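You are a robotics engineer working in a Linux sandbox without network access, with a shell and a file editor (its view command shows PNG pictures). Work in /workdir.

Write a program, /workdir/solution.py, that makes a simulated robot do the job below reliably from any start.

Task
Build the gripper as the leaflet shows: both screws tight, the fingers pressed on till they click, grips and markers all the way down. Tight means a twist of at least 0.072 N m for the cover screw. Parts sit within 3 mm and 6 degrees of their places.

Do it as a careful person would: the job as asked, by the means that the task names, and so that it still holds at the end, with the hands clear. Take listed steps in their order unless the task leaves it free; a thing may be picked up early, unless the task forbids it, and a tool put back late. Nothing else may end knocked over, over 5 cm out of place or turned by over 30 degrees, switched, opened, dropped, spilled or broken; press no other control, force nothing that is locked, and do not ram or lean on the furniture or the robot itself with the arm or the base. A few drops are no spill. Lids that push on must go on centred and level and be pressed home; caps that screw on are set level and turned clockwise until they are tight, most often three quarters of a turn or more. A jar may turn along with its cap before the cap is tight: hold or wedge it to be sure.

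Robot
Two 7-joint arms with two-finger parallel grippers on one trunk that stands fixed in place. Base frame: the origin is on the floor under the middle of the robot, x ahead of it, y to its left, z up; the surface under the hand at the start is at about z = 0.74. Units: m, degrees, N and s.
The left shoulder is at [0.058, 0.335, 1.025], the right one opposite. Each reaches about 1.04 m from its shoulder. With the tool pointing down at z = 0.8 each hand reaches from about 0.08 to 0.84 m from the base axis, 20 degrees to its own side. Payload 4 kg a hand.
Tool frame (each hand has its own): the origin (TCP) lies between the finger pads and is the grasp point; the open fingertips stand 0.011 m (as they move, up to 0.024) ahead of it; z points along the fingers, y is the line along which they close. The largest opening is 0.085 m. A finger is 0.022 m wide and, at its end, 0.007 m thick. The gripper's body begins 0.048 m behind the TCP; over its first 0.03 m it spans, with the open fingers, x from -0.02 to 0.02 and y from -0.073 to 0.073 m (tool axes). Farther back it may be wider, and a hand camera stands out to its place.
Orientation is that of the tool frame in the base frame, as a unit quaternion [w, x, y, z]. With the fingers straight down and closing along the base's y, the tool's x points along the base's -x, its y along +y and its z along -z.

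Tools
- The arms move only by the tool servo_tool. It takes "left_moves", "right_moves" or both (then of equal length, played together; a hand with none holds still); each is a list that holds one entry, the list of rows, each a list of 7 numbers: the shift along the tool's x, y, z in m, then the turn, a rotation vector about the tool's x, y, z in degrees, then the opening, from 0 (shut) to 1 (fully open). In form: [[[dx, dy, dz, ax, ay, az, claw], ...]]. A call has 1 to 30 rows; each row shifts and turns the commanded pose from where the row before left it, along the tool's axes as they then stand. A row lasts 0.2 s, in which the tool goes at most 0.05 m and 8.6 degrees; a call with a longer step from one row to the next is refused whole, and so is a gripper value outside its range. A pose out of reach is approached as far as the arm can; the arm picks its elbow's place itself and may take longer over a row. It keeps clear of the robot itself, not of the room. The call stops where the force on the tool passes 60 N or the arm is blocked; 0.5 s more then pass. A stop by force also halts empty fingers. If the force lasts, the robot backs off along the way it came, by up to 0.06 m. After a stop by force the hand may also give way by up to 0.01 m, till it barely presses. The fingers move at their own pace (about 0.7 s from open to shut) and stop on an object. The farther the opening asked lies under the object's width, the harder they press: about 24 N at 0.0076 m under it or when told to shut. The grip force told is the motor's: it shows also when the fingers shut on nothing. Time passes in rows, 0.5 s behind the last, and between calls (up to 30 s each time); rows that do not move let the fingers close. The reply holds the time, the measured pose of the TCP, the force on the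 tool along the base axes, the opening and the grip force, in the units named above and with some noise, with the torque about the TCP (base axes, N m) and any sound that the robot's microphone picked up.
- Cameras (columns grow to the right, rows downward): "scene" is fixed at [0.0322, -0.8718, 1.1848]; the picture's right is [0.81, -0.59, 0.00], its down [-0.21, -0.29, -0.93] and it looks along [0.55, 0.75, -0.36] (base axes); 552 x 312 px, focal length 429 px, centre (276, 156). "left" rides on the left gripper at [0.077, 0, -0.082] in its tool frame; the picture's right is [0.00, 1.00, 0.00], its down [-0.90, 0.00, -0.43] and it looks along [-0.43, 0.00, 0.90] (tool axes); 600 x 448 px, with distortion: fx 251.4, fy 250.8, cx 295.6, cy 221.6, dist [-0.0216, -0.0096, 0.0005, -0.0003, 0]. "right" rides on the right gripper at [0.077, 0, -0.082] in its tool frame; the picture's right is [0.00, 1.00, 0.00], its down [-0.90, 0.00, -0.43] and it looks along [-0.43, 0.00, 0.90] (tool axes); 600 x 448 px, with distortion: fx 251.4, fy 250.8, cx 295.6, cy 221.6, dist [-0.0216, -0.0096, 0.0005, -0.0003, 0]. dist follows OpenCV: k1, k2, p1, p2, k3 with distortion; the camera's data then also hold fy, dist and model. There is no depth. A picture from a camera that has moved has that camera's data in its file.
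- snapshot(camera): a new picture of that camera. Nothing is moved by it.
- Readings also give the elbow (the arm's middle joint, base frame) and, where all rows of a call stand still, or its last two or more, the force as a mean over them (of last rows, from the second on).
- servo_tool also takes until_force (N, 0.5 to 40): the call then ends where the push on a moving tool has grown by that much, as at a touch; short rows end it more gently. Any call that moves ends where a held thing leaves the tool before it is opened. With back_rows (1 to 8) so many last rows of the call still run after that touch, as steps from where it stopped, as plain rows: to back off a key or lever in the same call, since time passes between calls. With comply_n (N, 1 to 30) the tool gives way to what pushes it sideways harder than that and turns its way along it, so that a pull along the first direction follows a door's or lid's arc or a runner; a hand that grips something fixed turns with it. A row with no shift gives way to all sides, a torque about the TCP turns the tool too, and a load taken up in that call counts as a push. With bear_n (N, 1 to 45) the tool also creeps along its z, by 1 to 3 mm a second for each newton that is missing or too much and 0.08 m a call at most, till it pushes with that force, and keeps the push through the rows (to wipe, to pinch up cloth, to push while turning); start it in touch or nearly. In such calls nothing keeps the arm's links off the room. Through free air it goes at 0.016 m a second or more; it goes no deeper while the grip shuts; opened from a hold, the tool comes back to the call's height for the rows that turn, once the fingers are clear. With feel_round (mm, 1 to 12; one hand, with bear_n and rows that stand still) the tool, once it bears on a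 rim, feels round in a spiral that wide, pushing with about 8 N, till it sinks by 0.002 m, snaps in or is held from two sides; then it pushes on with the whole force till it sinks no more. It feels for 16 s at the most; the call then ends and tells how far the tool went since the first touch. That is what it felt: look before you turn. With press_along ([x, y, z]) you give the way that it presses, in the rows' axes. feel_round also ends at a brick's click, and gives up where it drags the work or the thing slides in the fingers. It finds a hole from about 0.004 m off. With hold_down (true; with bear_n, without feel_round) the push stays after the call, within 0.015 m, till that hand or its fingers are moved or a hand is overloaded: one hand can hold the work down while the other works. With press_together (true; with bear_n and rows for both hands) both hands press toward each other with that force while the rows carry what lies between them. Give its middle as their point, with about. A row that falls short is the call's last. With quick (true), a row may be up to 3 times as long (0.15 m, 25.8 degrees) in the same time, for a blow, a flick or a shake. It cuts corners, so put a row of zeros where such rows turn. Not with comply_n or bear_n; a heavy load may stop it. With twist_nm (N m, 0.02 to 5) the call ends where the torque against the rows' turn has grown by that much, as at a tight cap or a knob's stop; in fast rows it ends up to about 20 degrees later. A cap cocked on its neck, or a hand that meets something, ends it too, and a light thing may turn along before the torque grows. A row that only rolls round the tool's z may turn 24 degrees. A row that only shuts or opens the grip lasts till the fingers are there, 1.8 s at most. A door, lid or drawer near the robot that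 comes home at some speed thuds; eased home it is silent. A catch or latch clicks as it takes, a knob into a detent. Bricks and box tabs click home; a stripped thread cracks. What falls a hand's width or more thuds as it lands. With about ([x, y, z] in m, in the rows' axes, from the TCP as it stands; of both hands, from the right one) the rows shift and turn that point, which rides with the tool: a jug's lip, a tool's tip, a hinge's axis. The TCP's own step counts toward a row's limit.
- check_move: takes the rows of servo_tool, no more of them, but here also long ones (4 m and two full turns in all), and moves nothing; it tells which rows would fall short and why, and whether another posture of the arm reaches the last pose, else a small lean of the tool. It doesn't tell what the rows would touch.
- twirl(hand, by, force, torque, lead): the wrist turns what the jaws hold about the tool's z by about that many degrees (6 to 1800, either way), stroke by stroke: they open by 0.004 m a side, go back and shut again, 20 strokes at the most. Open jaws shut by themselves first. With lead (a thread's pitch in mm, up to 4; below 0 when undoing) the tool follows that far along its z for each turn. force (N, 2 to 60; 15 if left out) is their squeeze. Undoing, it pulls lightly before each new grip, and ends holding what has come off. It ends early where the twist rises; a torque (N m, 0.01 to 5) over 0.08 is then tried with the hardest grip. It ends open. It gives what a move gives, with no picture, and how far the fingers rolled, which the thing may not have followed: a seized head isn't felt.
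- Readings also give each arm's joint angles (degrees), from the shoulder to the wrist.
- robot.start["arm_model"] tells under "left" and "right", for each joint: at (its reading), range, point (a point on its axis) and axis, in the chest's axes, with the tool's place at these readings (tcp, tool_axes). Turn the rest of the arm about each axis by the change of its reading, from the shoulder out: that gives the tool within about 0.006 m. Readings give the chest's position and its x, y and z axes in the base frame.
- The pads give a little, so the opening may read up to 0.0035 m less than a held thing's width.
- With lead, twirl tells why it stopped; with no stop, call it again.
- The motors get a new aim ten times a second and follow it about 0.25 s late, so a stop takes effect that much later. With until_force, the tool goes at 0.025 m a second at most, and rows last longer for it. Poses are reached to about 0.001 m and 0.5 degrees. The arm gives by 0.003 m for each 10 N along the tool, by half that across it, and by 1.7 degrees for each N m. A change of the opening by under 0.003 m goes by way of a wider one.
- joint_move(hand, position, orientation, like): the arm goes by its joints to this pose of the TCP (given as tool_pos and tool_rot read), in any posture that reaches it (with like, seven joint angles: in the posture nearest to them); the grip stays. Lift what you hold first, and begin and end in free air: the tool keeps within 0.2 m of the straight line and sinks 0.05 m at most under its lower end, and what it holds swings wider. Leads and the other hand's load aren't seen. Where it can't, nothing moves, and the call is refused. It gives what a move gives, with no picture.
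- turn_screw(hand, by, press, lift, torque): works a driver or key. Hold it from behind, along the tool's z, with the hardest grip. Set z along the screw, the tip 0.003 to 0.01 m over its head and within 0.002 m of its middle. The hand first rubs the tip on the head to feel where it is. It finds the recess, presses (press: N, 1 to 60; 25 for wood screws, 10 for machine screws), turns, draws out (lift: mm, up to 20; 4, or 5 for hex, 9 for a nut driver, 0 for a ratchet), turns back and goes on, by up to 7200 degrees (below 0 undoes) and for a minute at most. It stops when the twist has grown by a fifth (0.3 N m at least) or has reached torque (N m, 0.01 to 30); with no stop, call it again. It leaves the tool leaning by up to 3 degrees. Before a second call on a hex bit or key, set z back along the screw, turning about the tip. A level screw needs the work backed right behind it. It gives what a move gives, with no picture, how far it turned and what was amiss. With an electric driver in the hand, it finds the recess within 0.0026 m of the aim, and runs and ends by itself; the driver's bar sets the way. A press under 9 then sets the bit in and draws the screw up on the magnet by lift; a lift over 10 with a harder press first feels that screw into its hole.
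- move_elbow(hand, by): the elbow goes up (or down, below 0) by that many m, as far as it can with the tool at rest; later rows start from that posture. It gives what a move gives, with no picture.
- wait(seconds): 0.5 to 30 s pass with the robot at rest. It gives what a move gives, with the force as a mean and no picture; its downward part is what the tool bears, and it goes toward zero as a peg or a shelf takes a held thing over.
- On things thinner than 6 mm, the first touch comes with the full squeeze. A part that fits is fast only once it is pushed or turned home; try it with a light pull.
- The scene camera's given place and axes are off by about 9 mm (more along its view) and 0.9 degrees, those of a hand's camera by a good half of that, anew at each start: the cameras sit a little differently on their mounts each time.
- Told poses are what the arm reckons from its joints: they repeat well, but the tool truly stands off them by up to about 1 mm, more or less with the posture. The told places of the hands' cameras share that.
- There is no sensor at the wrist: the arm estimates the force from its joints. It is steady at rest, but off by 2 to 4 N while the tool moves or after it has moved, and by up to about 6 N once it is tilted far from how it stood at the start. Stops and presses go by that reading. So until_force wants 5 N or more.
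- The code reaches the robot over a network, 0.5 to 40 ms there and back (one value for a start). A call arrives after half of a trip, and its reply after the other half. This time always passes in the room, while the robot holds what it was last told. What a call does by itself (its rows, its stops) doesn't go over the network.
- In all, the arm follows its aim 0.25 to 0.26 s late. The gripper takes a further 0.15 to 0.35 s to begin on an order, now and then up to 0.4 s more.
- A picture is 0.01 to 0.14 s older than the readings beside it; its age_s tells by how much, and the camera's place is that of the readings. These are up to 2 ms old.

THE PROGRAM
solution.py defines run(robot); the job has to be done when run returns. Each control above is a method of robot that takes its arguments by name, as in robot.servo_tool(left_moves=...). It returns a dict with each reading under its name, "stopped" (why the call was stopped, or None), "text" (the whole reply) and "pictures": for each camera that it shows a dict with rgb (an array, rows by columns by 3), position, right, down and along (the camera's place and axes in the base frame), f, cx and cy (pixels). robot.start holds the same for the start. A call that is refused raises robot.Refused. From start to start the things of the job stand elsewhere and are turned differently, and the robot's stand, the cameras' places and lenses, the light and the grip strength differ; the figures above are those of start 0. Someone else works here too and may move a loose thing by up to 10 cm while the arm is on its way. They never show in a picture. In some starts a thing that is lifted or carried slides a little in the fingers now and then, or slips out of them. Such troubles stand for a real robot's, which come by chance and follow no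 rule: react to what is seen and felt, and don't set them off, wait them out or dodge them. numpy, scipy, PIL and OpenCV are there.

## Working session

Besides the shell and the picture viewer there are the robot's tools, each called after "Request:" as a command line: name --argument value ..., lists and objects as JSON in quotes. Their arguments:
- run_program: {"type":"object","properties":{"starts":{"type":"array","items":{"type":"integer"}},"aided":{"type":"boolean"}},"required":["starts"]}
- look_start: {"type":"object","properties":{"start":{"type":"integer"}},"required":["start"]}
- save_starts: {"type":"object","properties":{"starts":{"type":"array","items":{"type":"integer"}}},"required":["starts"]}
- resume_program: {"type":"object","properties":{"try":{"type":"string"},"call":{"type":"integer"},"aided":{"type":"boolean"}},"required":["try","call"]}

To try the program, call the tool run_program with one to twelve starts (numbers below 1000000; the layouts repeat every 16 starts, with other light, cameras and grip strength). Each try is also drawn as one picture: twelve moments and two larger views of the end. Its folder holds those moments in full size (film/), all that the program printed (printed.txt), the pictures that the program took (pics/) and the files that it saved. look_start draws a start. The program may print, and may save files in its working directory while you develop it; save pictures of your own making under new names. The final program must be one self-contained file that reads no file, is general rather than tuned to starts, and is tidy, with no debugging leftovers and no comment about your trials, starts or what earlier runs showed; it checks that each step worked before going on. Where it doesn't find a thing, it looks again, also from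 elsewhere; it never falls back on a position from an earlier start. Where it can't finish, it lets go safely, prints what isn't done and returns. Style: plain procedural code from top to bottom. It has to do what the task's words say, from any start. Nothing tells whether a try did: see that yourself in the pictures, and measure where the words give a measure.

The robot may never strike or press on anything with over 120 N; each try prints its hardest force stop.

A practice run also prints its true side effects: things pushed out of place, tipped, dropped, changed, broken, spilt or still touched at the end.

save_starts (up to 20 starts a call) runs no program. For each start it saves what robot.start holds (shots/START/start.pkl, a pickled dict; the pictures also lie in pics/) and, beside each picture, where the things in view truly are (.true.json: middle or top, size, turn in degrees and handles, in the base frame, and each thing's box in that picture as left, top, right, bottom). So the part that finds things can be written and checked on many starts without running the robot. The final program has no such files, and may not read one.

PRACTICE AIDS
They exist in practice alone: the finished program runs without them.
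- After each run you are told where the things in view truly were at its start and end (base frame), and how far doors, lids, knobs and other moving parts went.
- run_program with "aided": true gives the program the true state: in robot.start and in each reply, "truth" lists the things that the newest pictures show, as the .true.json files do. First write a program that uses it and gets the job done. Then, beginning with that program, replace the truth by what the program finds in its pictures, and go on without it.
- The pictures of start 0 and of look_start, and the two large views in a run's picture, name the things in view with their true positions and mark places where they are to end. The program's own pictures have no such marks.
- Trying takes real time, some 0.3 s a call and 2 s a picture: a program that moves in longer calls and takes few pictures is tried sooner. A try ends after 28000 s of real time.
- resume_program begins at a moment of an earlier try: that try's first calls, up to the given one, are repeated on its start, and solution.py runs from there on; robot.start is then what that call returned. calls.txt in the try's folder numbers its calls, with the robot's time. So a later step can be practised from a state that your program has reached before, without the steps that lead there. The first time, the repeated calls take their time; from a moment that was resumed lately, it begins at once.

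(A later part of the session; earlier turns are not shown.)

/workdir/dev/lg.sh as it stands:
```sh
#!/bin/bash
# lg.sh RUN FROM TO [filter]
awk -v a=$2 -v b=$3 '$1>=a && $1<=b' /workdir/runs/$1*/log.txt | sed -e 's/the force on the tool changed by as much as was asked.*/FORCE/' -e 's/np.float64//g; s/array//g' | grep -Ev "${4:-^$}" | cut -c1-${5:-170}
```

```bash
cd /workdir && dev/lg.sh 048_start23 60 152 'stopped in row' 170 | head -90
```

```text
61 hold servo sup 0.80 d 0.03 -0.01 -0.22 -0.02 0.06 0.20 | at -0.37 -0.05 40.61 0.52 -179.93 0.08
61 work housing sup 0.73 d -0.04 0.01 -0.14 -0.02 0.04 0.07 | at 342.00 -51.02 737.50 -0.07 0.02 90.11
66 entry 0.75 -0.98 45.74 0.08 -0.15 -0.04 F [0.5, 1.5, -1.8]
68 down 0.49 0.34 0.64 0.08 -0.15 -0.12 F [-1.0, 0.7, 0.9]
74 work housing sup 0.78 d 0.11 -0.09 -0.03 -0.02 0.02 -0.05 | at 342.09 -50.91 737.47 -0.09 0.02 90.06
74 inspect servo sup 0.77 d 3.13 -0.43 0.66 -0.64 -4.00 -0.33 | at 3.13 -0.43 8.71 -0.64 -4.00 -0.33
81 work housing sup 0.78 d 0.02 0.05 0.03 0.00 -0.01 0.01 | at 342.03 -50.89 737.50 -0.08 0.01 90.08
81 inspect servo sup 0.75 d 2.81 -0.46 0.94 -0.45 -3.54 -0.06 | at 2.81 -0.46 8.99 -0.45 -3.54 -0.06
81 TROUBLE the servo does not sit right @ insist add check_fit
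83 plan servo 0.1483 ('left', (0.022, 0.044), 0)
85 confirm servo sup 0.82 d -3.62 0.16 0.81 0.44 3.54 0.25 | at 342.32 -51.73 747.08 -0.10 0.00 90.26
88 between servo sup 0.86 d 1.31 -0.01 -1.24 0.04 -0.87 0.02 | at 342.33 -50.42 745.83 0.61 -0.65 90.28
94 width 0.0221 0.022 35.8
97 hold servo sup 0.81 d -0.00 -0.01 -0.18 -0.11 0.50 0.16 | at -0.77 -0.01 41.10 0.26 -179.74 0.17
97 confirm housing sup 0.73 d -0.25 -0.41 0.40 -0.58 0.03 0.17 | at 342.45 -51.15 737.90 -0.57 -0.42 90.25
97 work housing sup 0.67 d 0.06 0.08 -0.18 0.58 -0.08 -0.04 | at 342.37 -51.09 737.72 -0.05 -0.03 90.21
100 hold servo sup 0.83 d 0.26 -0.03 -0.35 -0.02 0.21 0.06 | at -0.51 -0.04 40.75 0.36 -179.53 0.21
100 work housing sup 0.72 d 0.03 0.03 0.09 -0.01 0.01 0.02 | at 342.34 -51.06 737.81 -0.07 -0.03 90.23
105 entry -0.37 -0.03 46.39 -0.05 0.04 -0.30 F [-0.4, 1.1, -0.9]
107 down 0.36 0.51 0.60 -0.05 0.04 -0.30 F [-1.3, 1.5, 0.0]
113 work housing sup 0.76 d 0.32 -0.12 -0.13 0.06 0.02 -0.01 | at 342.45 -50.73 737.68 -0.04 0.03 90.22
113 inspect servo sup 0.68 d 0.30 -0.24 -0.28 -0.10 -0.58 -0.04 | at 0.30 -0.24 7.77 -0.10 -0.58 -0.04
113 ========= add pinion t 184.2 cpu 87 MB 292
113 plan pinion 1.3052 ('right', (0.0233, 0.0453), 0)
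116 confirm pinion sup 0.88 d -0.57 0.65 0.32 0.79 1.05 -9.30 | at 731.37 -401.72 739.78 0.29 -0.49 0.68
119 between pinion sup 0.46 d -0.02 0.01 -0.03 -0.04 0.08 -0.28 | at 731.35 -401.71 739.75 0.25 -0.42 0.40
119 TROUBLE the pinion has been moved @ insist add fetch pick grasp
129 found pinion [((0.66), ([ 0.675, -0.44 ,  0.744]), 180)]
130    > right hand out of reach, approached as far as the arm can: row 1
130 plan pinion inf None
130 TROUBLE the fingers cannot get at the pinion @ insist add fetch shift_aside
140 found pinion [((0.55), ([ 0.676, -0.441,  0.744]), 180)]
140 plan pinion inf None
140 TROUBLE the fingers cannot get at the pinion @ insist add fetch shift_aside
150 found pinion [((0.38), ([ 0.676, -0.441,  0.744]), 180)]
150 plan pinion inf None
150 TROUBLE the fingers cannot get at the pinion @ insist add fetch shift_aside
```

```bash
cd /workdir && dev/lg.sh 048_start24 217 600 'stopped in row' 120 | grep -v "entry" | cut -c1-125 | head -150
```

```text
217 work housing sup 0.70 d -0.28 0.59 0.29 -0.08 0.02 -0.02 | at 369.23 -94.68 739.40 -0.13 -0.07 89.77
217 inspect cover sup 0.80 d 0.16 0.41 -0.67 0.45 1.12 -0.09 | at 0.16 0.41 52.03 0.45 1.12 -0.09
217 ========= add screw t 336.5 cpu 106 MB 293
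217 plan screw 1.2497 ('right', (0.0089, 0.030899999999999997), 0)
219    > left hand out of reach, approached as far as the arm can: row 1
221 confirm screw sup 0.74 d 0.16 -0.48 -0.42 -1.42 0.37 3.74 | at 539.95 -245.88 738.85 0.05 0.86 0.73
224 between screw sup 0.75 d -0.08 0.07 0.48 0.15 0.32 1.65 | at 539.88 -245.80 739.33 0.21 1.18 2.38
227 width 0.0092 0.0089 23.9
230 confirm housing sup 0.65 d -0.99 -1.20 -0.47 -0.51 0.79 0.18 | at 370.43 -95.68 738.93 -1.15 0.16 89.95
230 work housing sup 0.66 d -0.13 0.07 -0.90 0.58 -0.84 0.14 | at 370.36 -95.82 738.04 -0.03 -0.04 90.09
230 parent cover sup 0.88 d 0.12 0.09 0.01 0.13 0.18 -0.01 | at 0.28 0.50 52.71 0.13 0.18 -0.10
233 work housing sup 0.68 d -0.08 0.12 0.06 0.01 0.05 0.04 | at 370.24 -95.90 738.10 -0.06 -0.00 90.14
233 parent cover sup 0.89 d 0.20 0.02 0.04 0.19 0.20 -0.05 | at 0.48 0.52 52.74 0.19 0.20 -0.15
235 down 0.38 0.08 -0.43 0.10 0.10 -0.07 F [-0.6, -0.3, 2.2]
236 tip screw sup 0.76 d 0.22 -0.29 0.00 -0.02 -0.00 -0.00 | at -0.03 -0.29 38.04 173.86 -46.59 0.04
239 down 0.14 0.55 3.35 -0.15 -0.31 0.01 F [-1.0, -0.6, -0.3]
244 down -0.03 0.47 3.15 0.23 0.03 0.01 F [-2.1, -0.5, -0.9]
250 down 0.32 0.40 3.45 0.23 0.03 0.01 F [-1.8, -0.9, -1.0]
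254 down 0.34 0.48 3.05 -0.49 0.07 0.01 F [-2.2, -0.9, -1.4]
261 down 0.17 -0.57 3.25 0.20 0.14 0.01 F [-0.9, -0.2, 0.6]
265 down -0.10 0.29 3.25 -0.07 -0.17 0.01 F [-0.4, -1.1, 0.6]
272 down -0.02 0.86 3.25 -0.07 -0.17 0.01 F [-0.4, -0.6, 0.2]
276 down 0.20 -0.26 3.25 0.20 0.14 0.01 F [-0.7, -0.4, 1.4]
283 down -0.18 0.21 3.15 -0.49 0.07 0.01 F [-0.1, -0.4, -0.5]
290 down 0.15 -0.17 3.25 0.20 0.14 0.01 F [1.0, 0.0, 0.4]
297 down 0.36 0.48 3.05 -0.04 -0.28 0.01 F [-0.2, -1.4, 1.5]
304 down -0.18 -0.35 3.05 0.17 0.25 0.01 F [0.6, -1.8, 0.6]
308 down 0.02 0.78 3.05 -0.07 -0.17 0.01 F [-0.4, -1.2, 0.0]
312 down 0.10 0.34 3.15 -0.18 -0.20 0.01 F [-1.6, 0.3, -0.8]
315 down 0.36 -0.06 3.25 0.17 0.25 0.01 F [-0.9, -0.3, -0.5]
318 confirm housing sup 0.60 d 0.95 -0.16 -0.16 0.08 1.00 0.39 | at 370.40 -94.95 737.94 -0.78 0.84 90.53
318 work housing sup 0.57 d -0.24 0.09 1.01 -0.07 -0.92 0.29 | at 370.32 -95.17 738.95 -0.10 0.07 90.82
318 parent cover sup 0.62 d -0.05 -0.37 -0.02 -0.10 0.04 0.68 | at 0.43 0.15 52.72 -0.10 0.05 0.53
321 work housing sup 0.60 d 0.06 -0.07 -0.16 -0.00 -0.03 0.13 | at 370.39 -95.11 738.79 -0.09 0.05 90.95
321 parent cover sup 0.66 d -0.37 -0.03 -0.20 -0.11 0.06 -0.01 | at 0.05 0.12 52.53 -0.11 0.06 0.52
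323 down 0.59 0.10 -1.84 -0.09 -0.39 -0.01 F [0.0, -0.7, 1.0]
324 tip screw sup 0.80 d 1.73 0.58 0.00 0.01 0.00 -0.00 | at 1.69 0.29 36.20 -173.86 46.59 -0.03
327 down -0.39 0.30 11.87 0.31 -0.06 -0.01 F [-0.5, -0.9, 0.7]
334 down -0.42 -0.10 11.87 -0.13 0.30 -0.01 F [-0.4, -0.5, -0.2]
338 down 0.23 0.24 11.96 -0.13 0.30 -0.01 F [-1.4, -0.2, -0.3]
345 down 0.45 0.44 11.98 -0.08 -0.40 -0.01 F [-1.6, -2.4, 0.6]
349 down 0.04 0.39 11.76 0.17 0.02 -0.01 F [-0.6, -1.8, 0.2]
352 down -0.14 0.33 11.77 0.31 -0.06 -0.01 F [-0.8, -1.5, 0.8]
359 down 0.57 0.26 3.58 -0.38 -0.12 -0.01 F [-1.5, -1.0, 0.2]
362 down -0.22 0.20 3.66 -0.13 0.30 0.16 F [-1.4, -1.2, -0.1]
365 down 0.13 0.42 3.96 0.31 -0.06 0.16 F [-0.5, -1.1, 0.0]
372 down 0.04 0.42 3.57 -0.16 -0.06 -0.33 F [-0.5, -0.5, 0.0]
379 down -0.17 0.31 3.57 -0.05 -0.03 0.16 F [-1.2, -1.2, -0.2]
383 down 0.55 -0.21 3.67 -0.05 -0.03 -0.33 F [-1.0, -0.6, 0.4]
386 down 0.06 0.18 3.77 -0.05 -0.03 0.24 F [-1.1, -0.7, 0.3]
391 down -0.03 -0.16 3.66 0.31 -0.06 0.16 F [0.9, -0.1, 0.4]
398 down 0.81 0.25 3.66 0.12 0.24 -0.33 F [-0.6, -0.7, 0.7]
402 down 0.05 0.04 3.58 -0.24 -0.20 0.24 F [0.6, -2.0, -0.2]
406 down 0.19 0.64 3.56 0.03 0.11 -0.25 F [-1.2, -0.1, -0.1]
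410 down 0.03 0.53 3.37 0.03 0.11 0.24 F [-1.9, -0.2, -1.0]
413 down 0.76 -0.41 3.37 -0.10 -0.28 -0.33 F [-0.5, 0.4, -0.7]
420 down 0.17 -0.06 3.26 0.17 0.02 0.32 F [-1.0, -1.1, 0.4]
423 down -0.20 0.25 3.27 -0.13 0.30 -0.17 F [0.4, 0.1, 0.4]
426 confirm housing sup 0.67 d -2.61 0.19 -0.05 0.11 1.55 -0.15 | at 370.24 -97.72 738.75 -1.23 1.35 90.79
426 work housing sup 0.59 d 0.35 -0.03 0.19 -0.09 -1.57 0.18 | at 370.26 -97.37 738.93 -0.06 0.05 90.98
426 parent cover sup 0.89 d 0.74 -0.11 -0.13 -0.16 0.33 -0.06 | at 0.79 0.02 52.40 -0.16 0.33 0.46
429 work housing sup 0.63 d -0.25 -0.13 -0.39 0.00 0.05 0.16 | at 370.39 -97.61 738.53 -0.09 0.09 91.14
429 parent cover sup 0.90 d 0.25 0.01 0.01 -0.05 0.24 -0.02 | at 1.04 0.03 52.41 -0.05 0.24 0.44
431 down 0.46 0.05 0.09 0.21 0.04 0.37 F [-1.1, -0.8, 0.4]
432 tip screw sup 0.80 d -2.75 -0.03 -0.00 -0.01 -0.00 -0.00 | at -1.06 0.27 36.29 173.86 -46.59 0.04
435 down -0.33 -0.12 11.69 -0.19 -0.29 -0.12 F [-0.5, -0.3, 0.5]
438 down -0.29 0.38 11.80 -0.25 0.40 -0.12 F [-1.1, -0.3, 0.5]
445 down 0.05 0.50 11.70 0.20 0.04 -0.12 F [-1.4, -1.1, 0.1]
448 down 0.37 -0.08 11.59 -0.08 -0.26 0.37 F [-1.1, -1.5, 0.9]
455 down -0.02 -0.49 11.90 0.17 0.16 -0.12 F [-0.1, -1.4, 0.5]
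460 down -0.10 0.93 11.49 -0.08 -0.26 -0.12 F [-0.3, -1.5, 1.0]
467 down 0.15 0.60 11.60 0.17 0.16 -0.12 F [-1.4, -1.4, -0.9]
474 down -0.31 0.19 11.49 -0.08 -0.26 0.37 F [-1.2, -1.8, -0.7]
481 down -0.56 -0.11 11.41 -0.14 0.43 -0.12 F [-0.6, -1.5, 0.7]
488 down -0.00 0.37 11.29 -0.08 -0.26 -0.12 F [-1.2, -0.6, -0.8]
491 down 0.03 -0.34 11.00 0.31 0.07 -0.12 F [0.4, 0.0, 0.0]
496 down -1.09 0.09 10.50 -0.16 0.07 0.20 F [-0.9, 0.3, -0.3]
503 down -0.38 0.15 9.80 -0.16 0.07 0.20 F [-0.1, -1.3, -0.4]
507 down -0.19 -0.49 -0.41 0.37 -0.15 -0.12 F [0.4, 0.5, 0.0]
509 ========= add screw t 670.0 cpu 117 MB 293
510    > right hand out of reach, approached as far as the arm can: row 1
510 plan screw 2.014 ('left', (0.0089, 0.030899999999999997), 0)
512    > right hand out of reach, approached as far as the arm can: row 1
514 confirm screw sup 0.69 d -1.53 -0.34 0.10 0.73 1.34 -14.64 | at 702.49 33.31 739.25 0.09 -0.53 -15.07
517 between screw sup 0.65 d -0.06 -0.49 0.19 -1.74 0.56 -0.01 | at 702.30 32.86 739.43 -1.57 0.25 -15.08
523 width 0.0088 0.0089 23.8
526 confirm housing sup 0.50 d 0.35 1.35 0.20 0.80 -0.61 -0.73 | at 369.04 -97.29 738.73 1.01 0.25 90.40
526 work housing sup 0.45 d -0.24 -0.18 -0.89 -0.79 0.49 0.08 | at 369.21 -97.52 737.84 0.01 0.00 90.49
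526 parent cover sup 0.56 d -0.02 -0.23 0.13 0.54 0.02 -0.09 | at 1.02 -0.20 52.54 0.54 0.03 0.35
529 work housing sup 0.49 d -0.00 -0.23 0.58 -0.01 -0.02 0.10 | at 369.44 -97.52 738.42 0.02 -0.02 90.59
529 parent cover sup 0.64 d 0.09 -0.02 -0.00 0.34 0.03 -0.00 | at 1.11 -0.22 52.53 0.34 0.03 0.35
531 down 0.53 -0.17 -0.98 0.03 -0.24 0.20 F [-2.4, -0.8, 0.2]
532 tip screw sup 0.88 d 1.53 0.84 0.01 0.02 -0.00 -0.00 | at 1.50 0.84 37.21 127.19 127.19 0.23
539 down 0.14 0.09 11.66 -0.13 -0.22 0.20 F [-2.4, -2.1, 0.1]
546 down -0.29 0.21 11.56 0.12 0.34 -0.45 F [-1.2, -1.5, -0.4]
549 down -0.03 -0.21 11.56 -0.13 -0.22 0.04 F [-2.1, -1.2, -0.6]
554 down -0.05 -0.09 11.27 -0.05 -0.14 0.04 F [-1.4, -0.3, -1.4]
558 down 0.38 -0.98 11.06 -0.05 0.34 0.04 F [-0.4, -0.7, 0.5]
561 down 0.15 0.24 10.97 -0.05 -0.14 0.20 F [-0.3, 0.7, 0.0]
568 down -0.08 -0.37 10.26 -0.05 0.34 -0.28 F [-2.0, -1.4, 0.3]
575 down -0.19 -0.94 8.67 0.11 -0.31 0.20 F [-1.4, -1.8, -1.5]
579 down 0.76 0.70 -0.03 0.19 0.10 -0.29 F [-0.9, 1.7, 2.4]
581 ========= drive  t 763.3 cpu 122 MB 293
585 confirm screwdriver sup 0.64 d 0.12 0.31 0.95 0.04 -0.57 0.28 | at 573.42 -375.10 746.16 12.79 85.79 -13.60
588 between screwdriver sup 0.59 d -2.17 -0.40 -0.44 -0.15 0.51 0.44 | at 572.76 -375.31 748.30 13.07 86.25 -13.09
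590 width 0.0323 0.0325 24.6
591 meet 1.1604 [(1.2), (3.5), (1.5), (3.6), (1.2), (4.5), (1.5), inf]
594 hold screwdriver sup 0.52 d 0.22 -0.17 0.13 1.19 -0.15 -0.04 | at 138.21 -0.17 20.67 0.89 -92.97 -1.00
596 offered screwdriver sup 0.31 d 5.43 3.21 4.82 1.42 -1.40 -0.00 | at 417.52 -178.45 969.81 -65.69 65.52 69.56
598 width 0.0296 0.031 23.9
```

View /workdir/runs/048_start24/film.png

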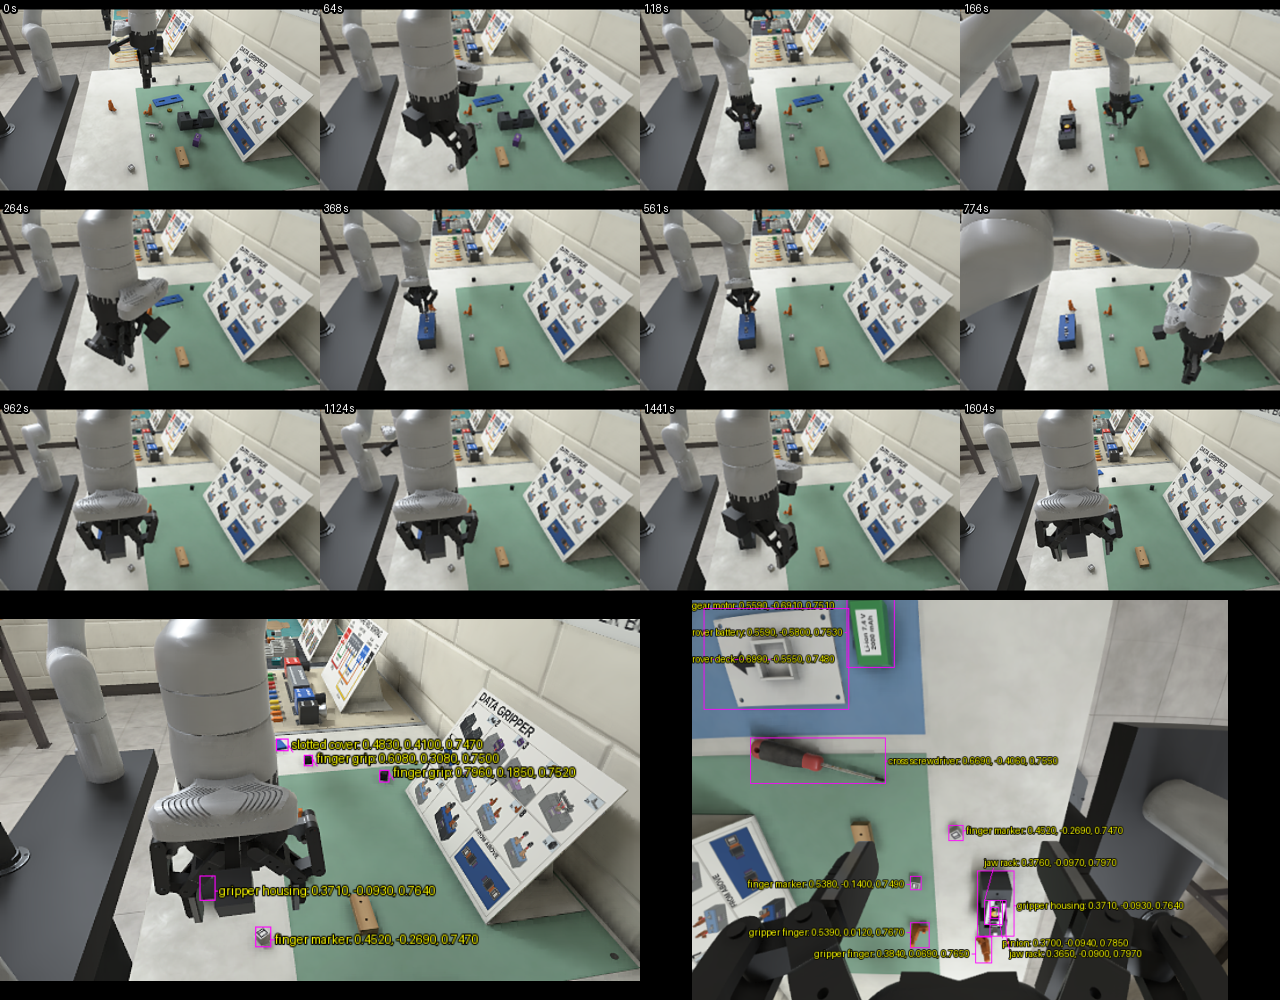

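```bash
cd /workdir; wc -l src/*.py; cat src/h_work.py
```

```text
  100 src/a_geom.py
  218 src/b_motion.py
  223 src/c_shapes.py
  192 src/d_vision.py
  229 src/e_find.py
  149 src/f_plan.py
  223 src/g_look.py
  366 src/h_work.py
  177 src/i_drive.py
   45 src/z_run.py
 1922 total
# ---------------------------------------------------------------- taking and putting

def shut_on(hand, wide, opening):
    """Shuts the fingers. Tells whether they hold something of this width; if not, they open again."""
    play(hand, [], 0.0, still=2)
    say("width", width(hand), wide, world["reading"][hand + "_grasp_force"])
    if -3.5 * MM < width(hand) - wide < 2 * MM:
        return True
    play(hand, [], opening, still=2)
    return False


def grasp(thing, hand, G, wide, opening):
    """Looks at a thing from close by and shuts the fingers on it."""
    planned = thing["pose"]
    travel(hand, planned @ G @ shift(z=-0.065), cruise(), opening)
    above = look(hand)
    confirm(thing, above)
    if angle(planned, thing["pose"]) > 25 or clearance(thing["pose"] @ G, opening, thing) < 0:
        raise Trouble("the " + thing["kind"] + " needs another grasp")
    move(hand, thing["pose"] @ G @ shift(z=-0.06))
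    if move(hand, thing["pose"] @ G @ shift(z=-0.003), step=0.005, until_force=9, still=1):
        raise Trouble("something is in the fingers' way")
    between_pads = look(hand)
    T, support = measure(thing, [above, between_pads])
    say("between", thing, T, support)
    if present(thing, [between_pads], T) < 0.28:
        forget(thing)
        raise Trouble("the " + thing["kind"] + " has been moved")
    thing["pose"] = T
    settle(hand, T @ G, 0.4 * MM)
    if not shut_on(hand, wide, opening):
        forget(thing)
        raise Trouble("the fingers did not close on the " + thing["kind"])


def take(hand, thing, G):
    """Notes that a hand now holds a thing, which its pads have centred and squared."""
    pads = shift(z=0.015)
    off = untwist(inv(tool(hand) @ pads) @ thing["pose"] @ G @ pads)
    thing.update(in_hand=pads @ twist(off * [1, 0, 1, 0, 1, 0]) @ inv(G @ pads), wide=width(hand))
    world["held"][hand] = thing


def pick(thing, rest, hand, G, wide, opening):
    """Takes a thing up; rest is the way up in which it can be put down again."""
    park(other(hand))
    grasp(thing, hand, G, wide, opening)
    take(hand, thing, G)
    forget(thing)
    thing["rest"] = rest
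    move(hand, shift(z=0.02) @ world["aim"][hand], step=0.007)


def let_go(hand):
    world["held"][hand] = None
    play(hand, [], width(hand) + 0.008, still=2)
    move(hand, shift(z=0.021) @ world["aim"][hand], step=0.007)


def footprint(thing):
    """Points that cover a thing on its site: the housing lies crosswise there, other things any way round."""
    if thing["kind"] == "housing":
        return table_grid((-0.029, -0.071), (0.03, 0.072), 0, 0.0142).reshape(-1, 3)
    radius = norm(np.ptp(moved(thing["rest"], shape(thing)["corners"]), axis=0)[:2]) / 2
    return np.concatenate([ring(disc(share * radius / MM), 0) for share in (0.3, 0.7, 1)])


def set_down(hand):
    """Puts what a hand holds on a free spot of the table."""
    thing = world["held"][hand]
    if not known("housing"):
        search("housing")
    spot, centre = best_site(footprint(thing))[1], middle(dict(thing, pose=thing["rest"])) * [1, 1, 0]
    ends = [shift(*spot) @ turn("z", yaw) @ shift(*-centre) @ thing["rest"] @ inv(thing["in_hand"])
            for yaw in ((90, 270) if thing["kind"] == "housing" else range(0, 360, 30))]
    above = handiest(hand, [(crowding(clearance(T, thing["wide"] + 0.008), 0.02), shift(z=0.015) @ T)
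                            for T in ends if in_reach(hand, T)], cruise())
    lay(hand, shift(z=-0.015) @ above @ thing["in_hand"])


def lay(hand, end):
    """Lowers what a hand holds onto the table, at a given pose, and lets go."""
    thing = world["held"][hand]
    travel(hand, shift(z=0.015) @ end @ inv(thing["in_hand"]), max(cruise(), min(tool(hand)[2, 3], cruise() + 0.05)))
    if thing["kind"] != "screw":
        check_hold(hand, look(hand))
    move(hand, shift(z=0.006) @ end @ inv(thing["in_hand"]), step=0.005)
    move(hand, shift(z=-0.005) @ end @ inv(thing["in_hand"]), step=0.001, until_force=5, still=1)
    thing["pose"] = level(thing, tool(hand) @ thing["in_hand"])
    say("set_down", thing, tool(hand) @ thing["in_hand"], 0)
    let_go(hand)
    world["things"].append(thing)


def plan_move(thing):
    """The cost, the next rest and the grasp for moving a thing: to stand upright if that can be, else nearer to that."""
    pinches = sum(PINCHES[thing["kind"]], [])
    for rest in sorted(rests_of(thing["kind"]), key=lean):
        if lean(rest) < max(1, lean(thing["rest"]) - 45):
            cost, plan = plan_grasp(thing, holds(thing, pinches, range(-165, 181, 15), [thing["rest"], rest]), lambda *_: 0)
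            if plan:
                return cost, rest, plan
    return np.inf, None, None


def shift_aside(thing):
    _, rest, plan = plan_move(thing)
    if plan is None:
        doubt(thing)
        raise Trouble("the fingers cannot get at the " + thing["kind"])
    pick(thing, rest, *plan)
    set_down(plan[0])


def recover():
    """After a trouble: puts down the parts that the hands hold and draws them back."""
    for hand in HANDS:
        try:
            if world["held"][hand]:
                move(hand, raised(world["aim"][hand], carrying(hand)), step=0.01)
                if world["held"][hand]["kind"] != "screwdriver":
                    set_down(hand)
            elif tool(hand)[2, 3] < cruise():
                let_go(hand)
        except Trouble as trouble:
            say("recover", str(trouble))


def insist(step, *args, tries=8):
    """Tries a step until it works."""
    for _ in range(tries - 1):
        try:
            return step(*args)
        except Trouble as trouble:
            say("TROUBLE", str(trouble))
            recover()
    return step(*args)


def place_housing():
    """Makes sure that the housing stands crosswise on a flat spot that both hands reach."""
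    if not loose("housing"):
        search("housing")
    work = housing()
    if "site" not in work or norm(work["site"] - middle(work)) > 0.02:
        points = footprint(work)
        here = site_costs(work["pose"][None, :3, 3], moved(turn("z", heading(work["pose"]) - 90), points), work)[0]
        if here + 8 * work["pose"][0, 0] ** 2 + lean(work["pose"]) / 5 > best_site(points, work)[0] + 2.5:
            shift_aside(work)
        work["site"] = middle(work)


# ---------------------------------------------------------------- fitting the parts

# how far each part travels from its first touch to its seat (mm), the push that takes it home (N),
# and the height over its seat (mm) from which on it counts as caught on something
FITS = dict(servo=(45, 10, 3), pinion=(10, 10, 2.6), rack=(10.5, 9, 3.6), cover=(23.5, 10, 2.6), screw=(11.7, 7, 2.4),
            finger=(14.5, 25, 2.6), grip=(18.5, 16, 2.2), marker=(9, 14, 2.2))


def seat_of(kind, parent, place):
    """Where a part belongs, in the housing's axes; place is given in the axes of its parent, if it has one."""
    entry = shift(z=FITS[kind][0] * MM)
    return upright(parent["seat"] @ place @ entry) @ inv(entry) if parent else place


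def fetch(kind, seat):
    """Takes up a part so that it can be fitted, by way of another spot if need be. Returns the hand."""
    depth = FITS[kind][0] * MM
    tilts, sunk = (range(-60, 61, 15), shift(z=-depth)) if kind == "screw" else ([0], np.eye(4))
    for attempt in range(4):
        if not loose(kind):
            search(kind)
        for hand in HANDS:
            raise_elbow(hand)
        options = [(*plan_grasp(thing, holds(thing, PINCHES[kind][0], tilts, [thing["rest"], sunk]),
                                lambda hand, G, wide: plan_seat(hand, kind, G, wide, seat, depth)[0]), thing) for thing in loose(kind)]
        cost, plan, thing = cheapest(options)
        say("plan", kind, cost, plan and (plan[0], plan[2:], round(lean(plan[1], DOWN))))
        detour, nearest = cheapest((plan_move(one)[0] + 2.5 + 3 * attempt, one) for one in loose(kind)) if cost > 4 else (np.inf, None)
        if cost < detour:
            pick(thing, np.eye(4), *plan)
            return plan[0]
        shift_aside(nearest)
    raise Trouble("the " + kind + " cannot be taken the right way")


def tool_over(hand, seat, height):
    """The tool's pose that puts the part in its fingers at a height over a seat."""
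    return housing()["pose"] @ seat @ shift(z=height) @ inv(world["held"][hand]["in_hand"])


def height_over(hand, seat):
    return (inv(housing()["pose"] @ seat) @ tool(hand) @ world["held"][hand]["in_hand"])[2, 3]


def take_aim(hand, parent, place):
    """Looks at the part and its seat from the side and from just over it. Returns the seat."""
    kind, pictures = world["held"][hand]["kind"], []
    depth = FITS[kind][0] * MM
    for height, aside in ((0.04, 0.065 if kind == "cover" else 0.04), (0.008, 0)):
        goal = tool_over(hand, seat_of(kind, parent, place), depth + height)
        if pictures:
            move(hand, raised(goal, tool(hand)[2, 3]))
            move(hand, goal, still=1)
        else:
            travel(hand, raised(goal @ shift(y=aside), cruise()), cruise())
        pictures.append(look(hand))
        if kind != "screw":
            check_hold(hand, pictures[-1])
        check_work(pictures)
        if parent:
            check_train(parent["root"], pictures)
    return seat_of(kind, parent, place)


def sink(hand, seat, height, force):
    """Lowers the part to a height over its seat, or until it bears with a force. Returns the height that it got to."""
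    goal = tool_over(hand, seat, height)
    if force > 7:
        goal = shift(z=goal[2, 3] - world["aim"][hand][2, 3]) @ world["aim"][hand]
    move(hand, goal, step=0.0011, until_force=force, still=1)
    say("down", hand, seat)
    return height_over(hand, seat)


def lower_home(hand, seat, feeling):
    """Lowers the part into its seat and presses it home, feeling round for the way in if need be. Tells whether it got there."""
    kind, snaps = world["held"][hand]["kind"], world["snaps"]
    depth, push, caught = np.multiply(FITS[kind], [MM, 1, MM])
    settle(hand, tool_over(hand, seat, depth + 0.0015))
    say("entry", hand, seat)
    if sink(hand, seat, -0.002, 7) > 0.0016 or push > 10:
        sink(hand, seat, -push * 0.0006, push)
    if (feeling or push > 10) and height_over(hand, seat) > caught and world["snaps"] == snaps:
        play(hand, [], still=2, bear_n=min(push, 10), feel_round=2.5)
        say("felt", hand, seat)
        sink(hand, seat, -push * 0.0006, push)
    return height_over(hand, seat) < caught or kind == "finger" and world["snaps"] > snaps


def peck(hand, seat, rim):
    """Tries spots round a seat until the screw's tip sinks under a rim's height. Returns that spot, or None."""
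    for k, radius in enumerate([0] + [0.7] * 5 + [1.3] * 8):
        spot = shift(radius * MM * np.cos(2.5 * k), radius * MM * np.sin(2.5 * k)) @ seat
        move(hand, shift(z=rim + 0.0018 - height_over(hand, seat)) @ world["aim"][hand])
        settle(hand, tool_over(hand, spot, rim + 0.0018), 0.35 * MM)
        say("entry", hand, seat)
        if sink(hand, spot, -0.002, 7) < rim - 0.0018:
            return spot
    return None


def feel_tip(hand, beside):
    """Touches the cover with the tip of what a hand holds, and measures from there where that tip is."""
    thing, spot = world["held"][hand], shift(*beside[:2, 3], COVER_TOP) @ turn("z", heading(beside))
    move(hand, tool_over(hand, spot, 0.006), still=1)
    error = sink(hand, spot, -0.007, 7)
    if not -0.006 < error < 0.007:
        raise Trouble("the " + thing["kind"] + " does not meet the cover")
    thing["in_hand"] = thing["in_hand"] @ shift(z=-error)
    check_tip(hand, look(hand))


def thread_in(hand, seat):
    """Finds the cover's hole with the screw's tip, then the housing's. Tells whether it did."""
    feel_tip(hand, shift(y=0.008) @ seat)
    spot = peck(hand, seat, COVER_TOP - seat[2, 3])
    if spot is None or height_over(hand, seat) < 0.002:
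        return spot is not None
    return peck(hand, shift(*over_hole(seat)[:3, 3] - seat[:3, 3]) @ spot, 0.0038) is not None


def over_hole(seat):
    """A screw's seat, put over the nearer of the housing's holes."""
    return shift(np.sign(seat[0, 3]) * 0.06, 0, seat[2, 3])


def centre_jaw(hand, root):
    """Slides a jaw to its place by the part of it that is still between the fingers."""
    rack = world["built"][root]
    for _ in range(4):
        pictures = [look(hand)]
        check_work(pictures)
        check_train(root, pictures)
        error = np.sign(rack["seat"][0, 3]) * JAW - rack["seat"][0, 3]
        if abs(error) < 0.5 * MM:
            break
        move(hand, shift(*housing()["pose"][:3, 0] * error) @ world["aim"][hand], step=0.001, until_force=7, still=1)


def inspect(hand, part, rides):
    """Looks at a fitted part from two sides. Returns the pose that it has on the housing, and how well that fits."""
    start, pictures = world["aim"][hand], []
    for goal in (start @ shift(z=-0.02), raised(start @ shift(y=-0.035), cruise())):
        move(hand, goal, still=1)
        pictures.append(look(hand))
    check_work(pictures)
    if rides:
        check_train(part["root"], pictures)
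    slack = 0.7 if rides else 1.5
    T, support = fit_fitted([part], pictures, part["seat"], [(0, 0, z * MM) for z in (0, 3, 6)], belief([slack, slack, 3], [1.5, 1.5, 3]))
    say("inspect", dict(part, pose=part["seat"]), T, support)
    return T, support


def press_on(hand, part, force):
    """Presses on the top of a fitted part with the shut fingers."""
    corners = shape(part)["corners"]
    top = housing()["pose"] @ part["seat"] @ shift(*corners[corners[:, 2] > corners[:, 2].max() - 0.1 * MM].mean(0))
    goals = [top @ tool_down((0, 0, fingertip(0) + 0.01), yaw) for yaw in range(0, 360, 45)]
    travel(hand, handiest(hand, [(crowding(clearance(T @ shift(z=0.008), 0)), T) for T in goals], cruise()), cruise(), 0.0)
    move(hand, world["aim"][hand] @ shift(z=0.012 + force * 0.0006), step=0.0012, until_force=force, still=1)
    move(hand, raised(world["aim"][hand], top[2, 3] + 0.045), step=0.01)


def seated(part, T, support):
    off = inv(part["seat"]) @ T
    return support > 0.3 and off[2, 3] < FITS[part["kind"]][2] * MM and norm(off[:2, 3]) < 2.5 * MM and lean(off) < 3.5


def check_fit(hand, part, snaps):
    """Makes sure that a part sits, pressing on it if need be; a finger sits once there has been another snap."""
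    kind, rides = part["kind"], world["built"][part["root"]]["kind"] == "rack" != part["kind"]
    T, support = inspect(hand, part, rides)
    if support > 0.3 and (world["snaps"] == snaps if kind == "finger" else not seated(part, T, support)):
        press_on(hand, dict(part, seat=T), FITS[kind][1] + 8)
        T, support = inspect(hand, part, rides)
    if not (world["snaps"] > snaps if kind == "finger" else seated(part, T, support)):
        world["built"].pop()
        rebuild()
        part.update(pose=housing()["pose"] @ T, rest=shift(z=T[2, 3]))
        world["things"].append(part)
        raise Trouble("the " + kind + " does not sit right")
    if not rides:
        part["seat"] = shift(*T[:2, 3], part["seat"][2, 3]) @ turn("z", heading(T))
        rebuild()


def add(kind, parent, place):
    """Fetches a part, fits it and checks that it sits. Returns it."""
    place_housing()
    hand = fetch(kind, seat_of(kind, parent, place))
    part, depth = world["held"][hand], FITS[kind][0] * MM
    S = plan_seat(hand, kind, inv(part["in_hand"]), part["wide"], seat_of(kind, parent, place), depth)[1]
    if S is None:
        raise Trouble("the " + kind + " cannot be fitted as it is held")
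    for attempt in range(5 if kind == "screw" else 3):
        seat, snaps = take_aim(hand, parent, place @ S), world["snaps"]
        if thread_in(hand, seat) if kind == "screw" else lower_home(hand, seat, attempt > 0):
            break
        move(hand, shift(z=depth + 0.01 - height_over(hand, seat)) @ world["aim"][hand], step=0.004)
    else:
        raise Trouble("the " + kind + " does not go in")
    world["held"][hand], rides = None, parent and kind != "screw"
    part.update(seat=over_hole(seat) if kind == "screw" else seat, root=parent["root"] if rides else len(world["built"]))
    world["built"].append(part)
    rebuild()
    if kind == "marker":
        centre_jaw(hand, part["root"])
    let_go(hand)
    if kind != "screw":
        check_fit(hand, part, snaps)
    return part
```

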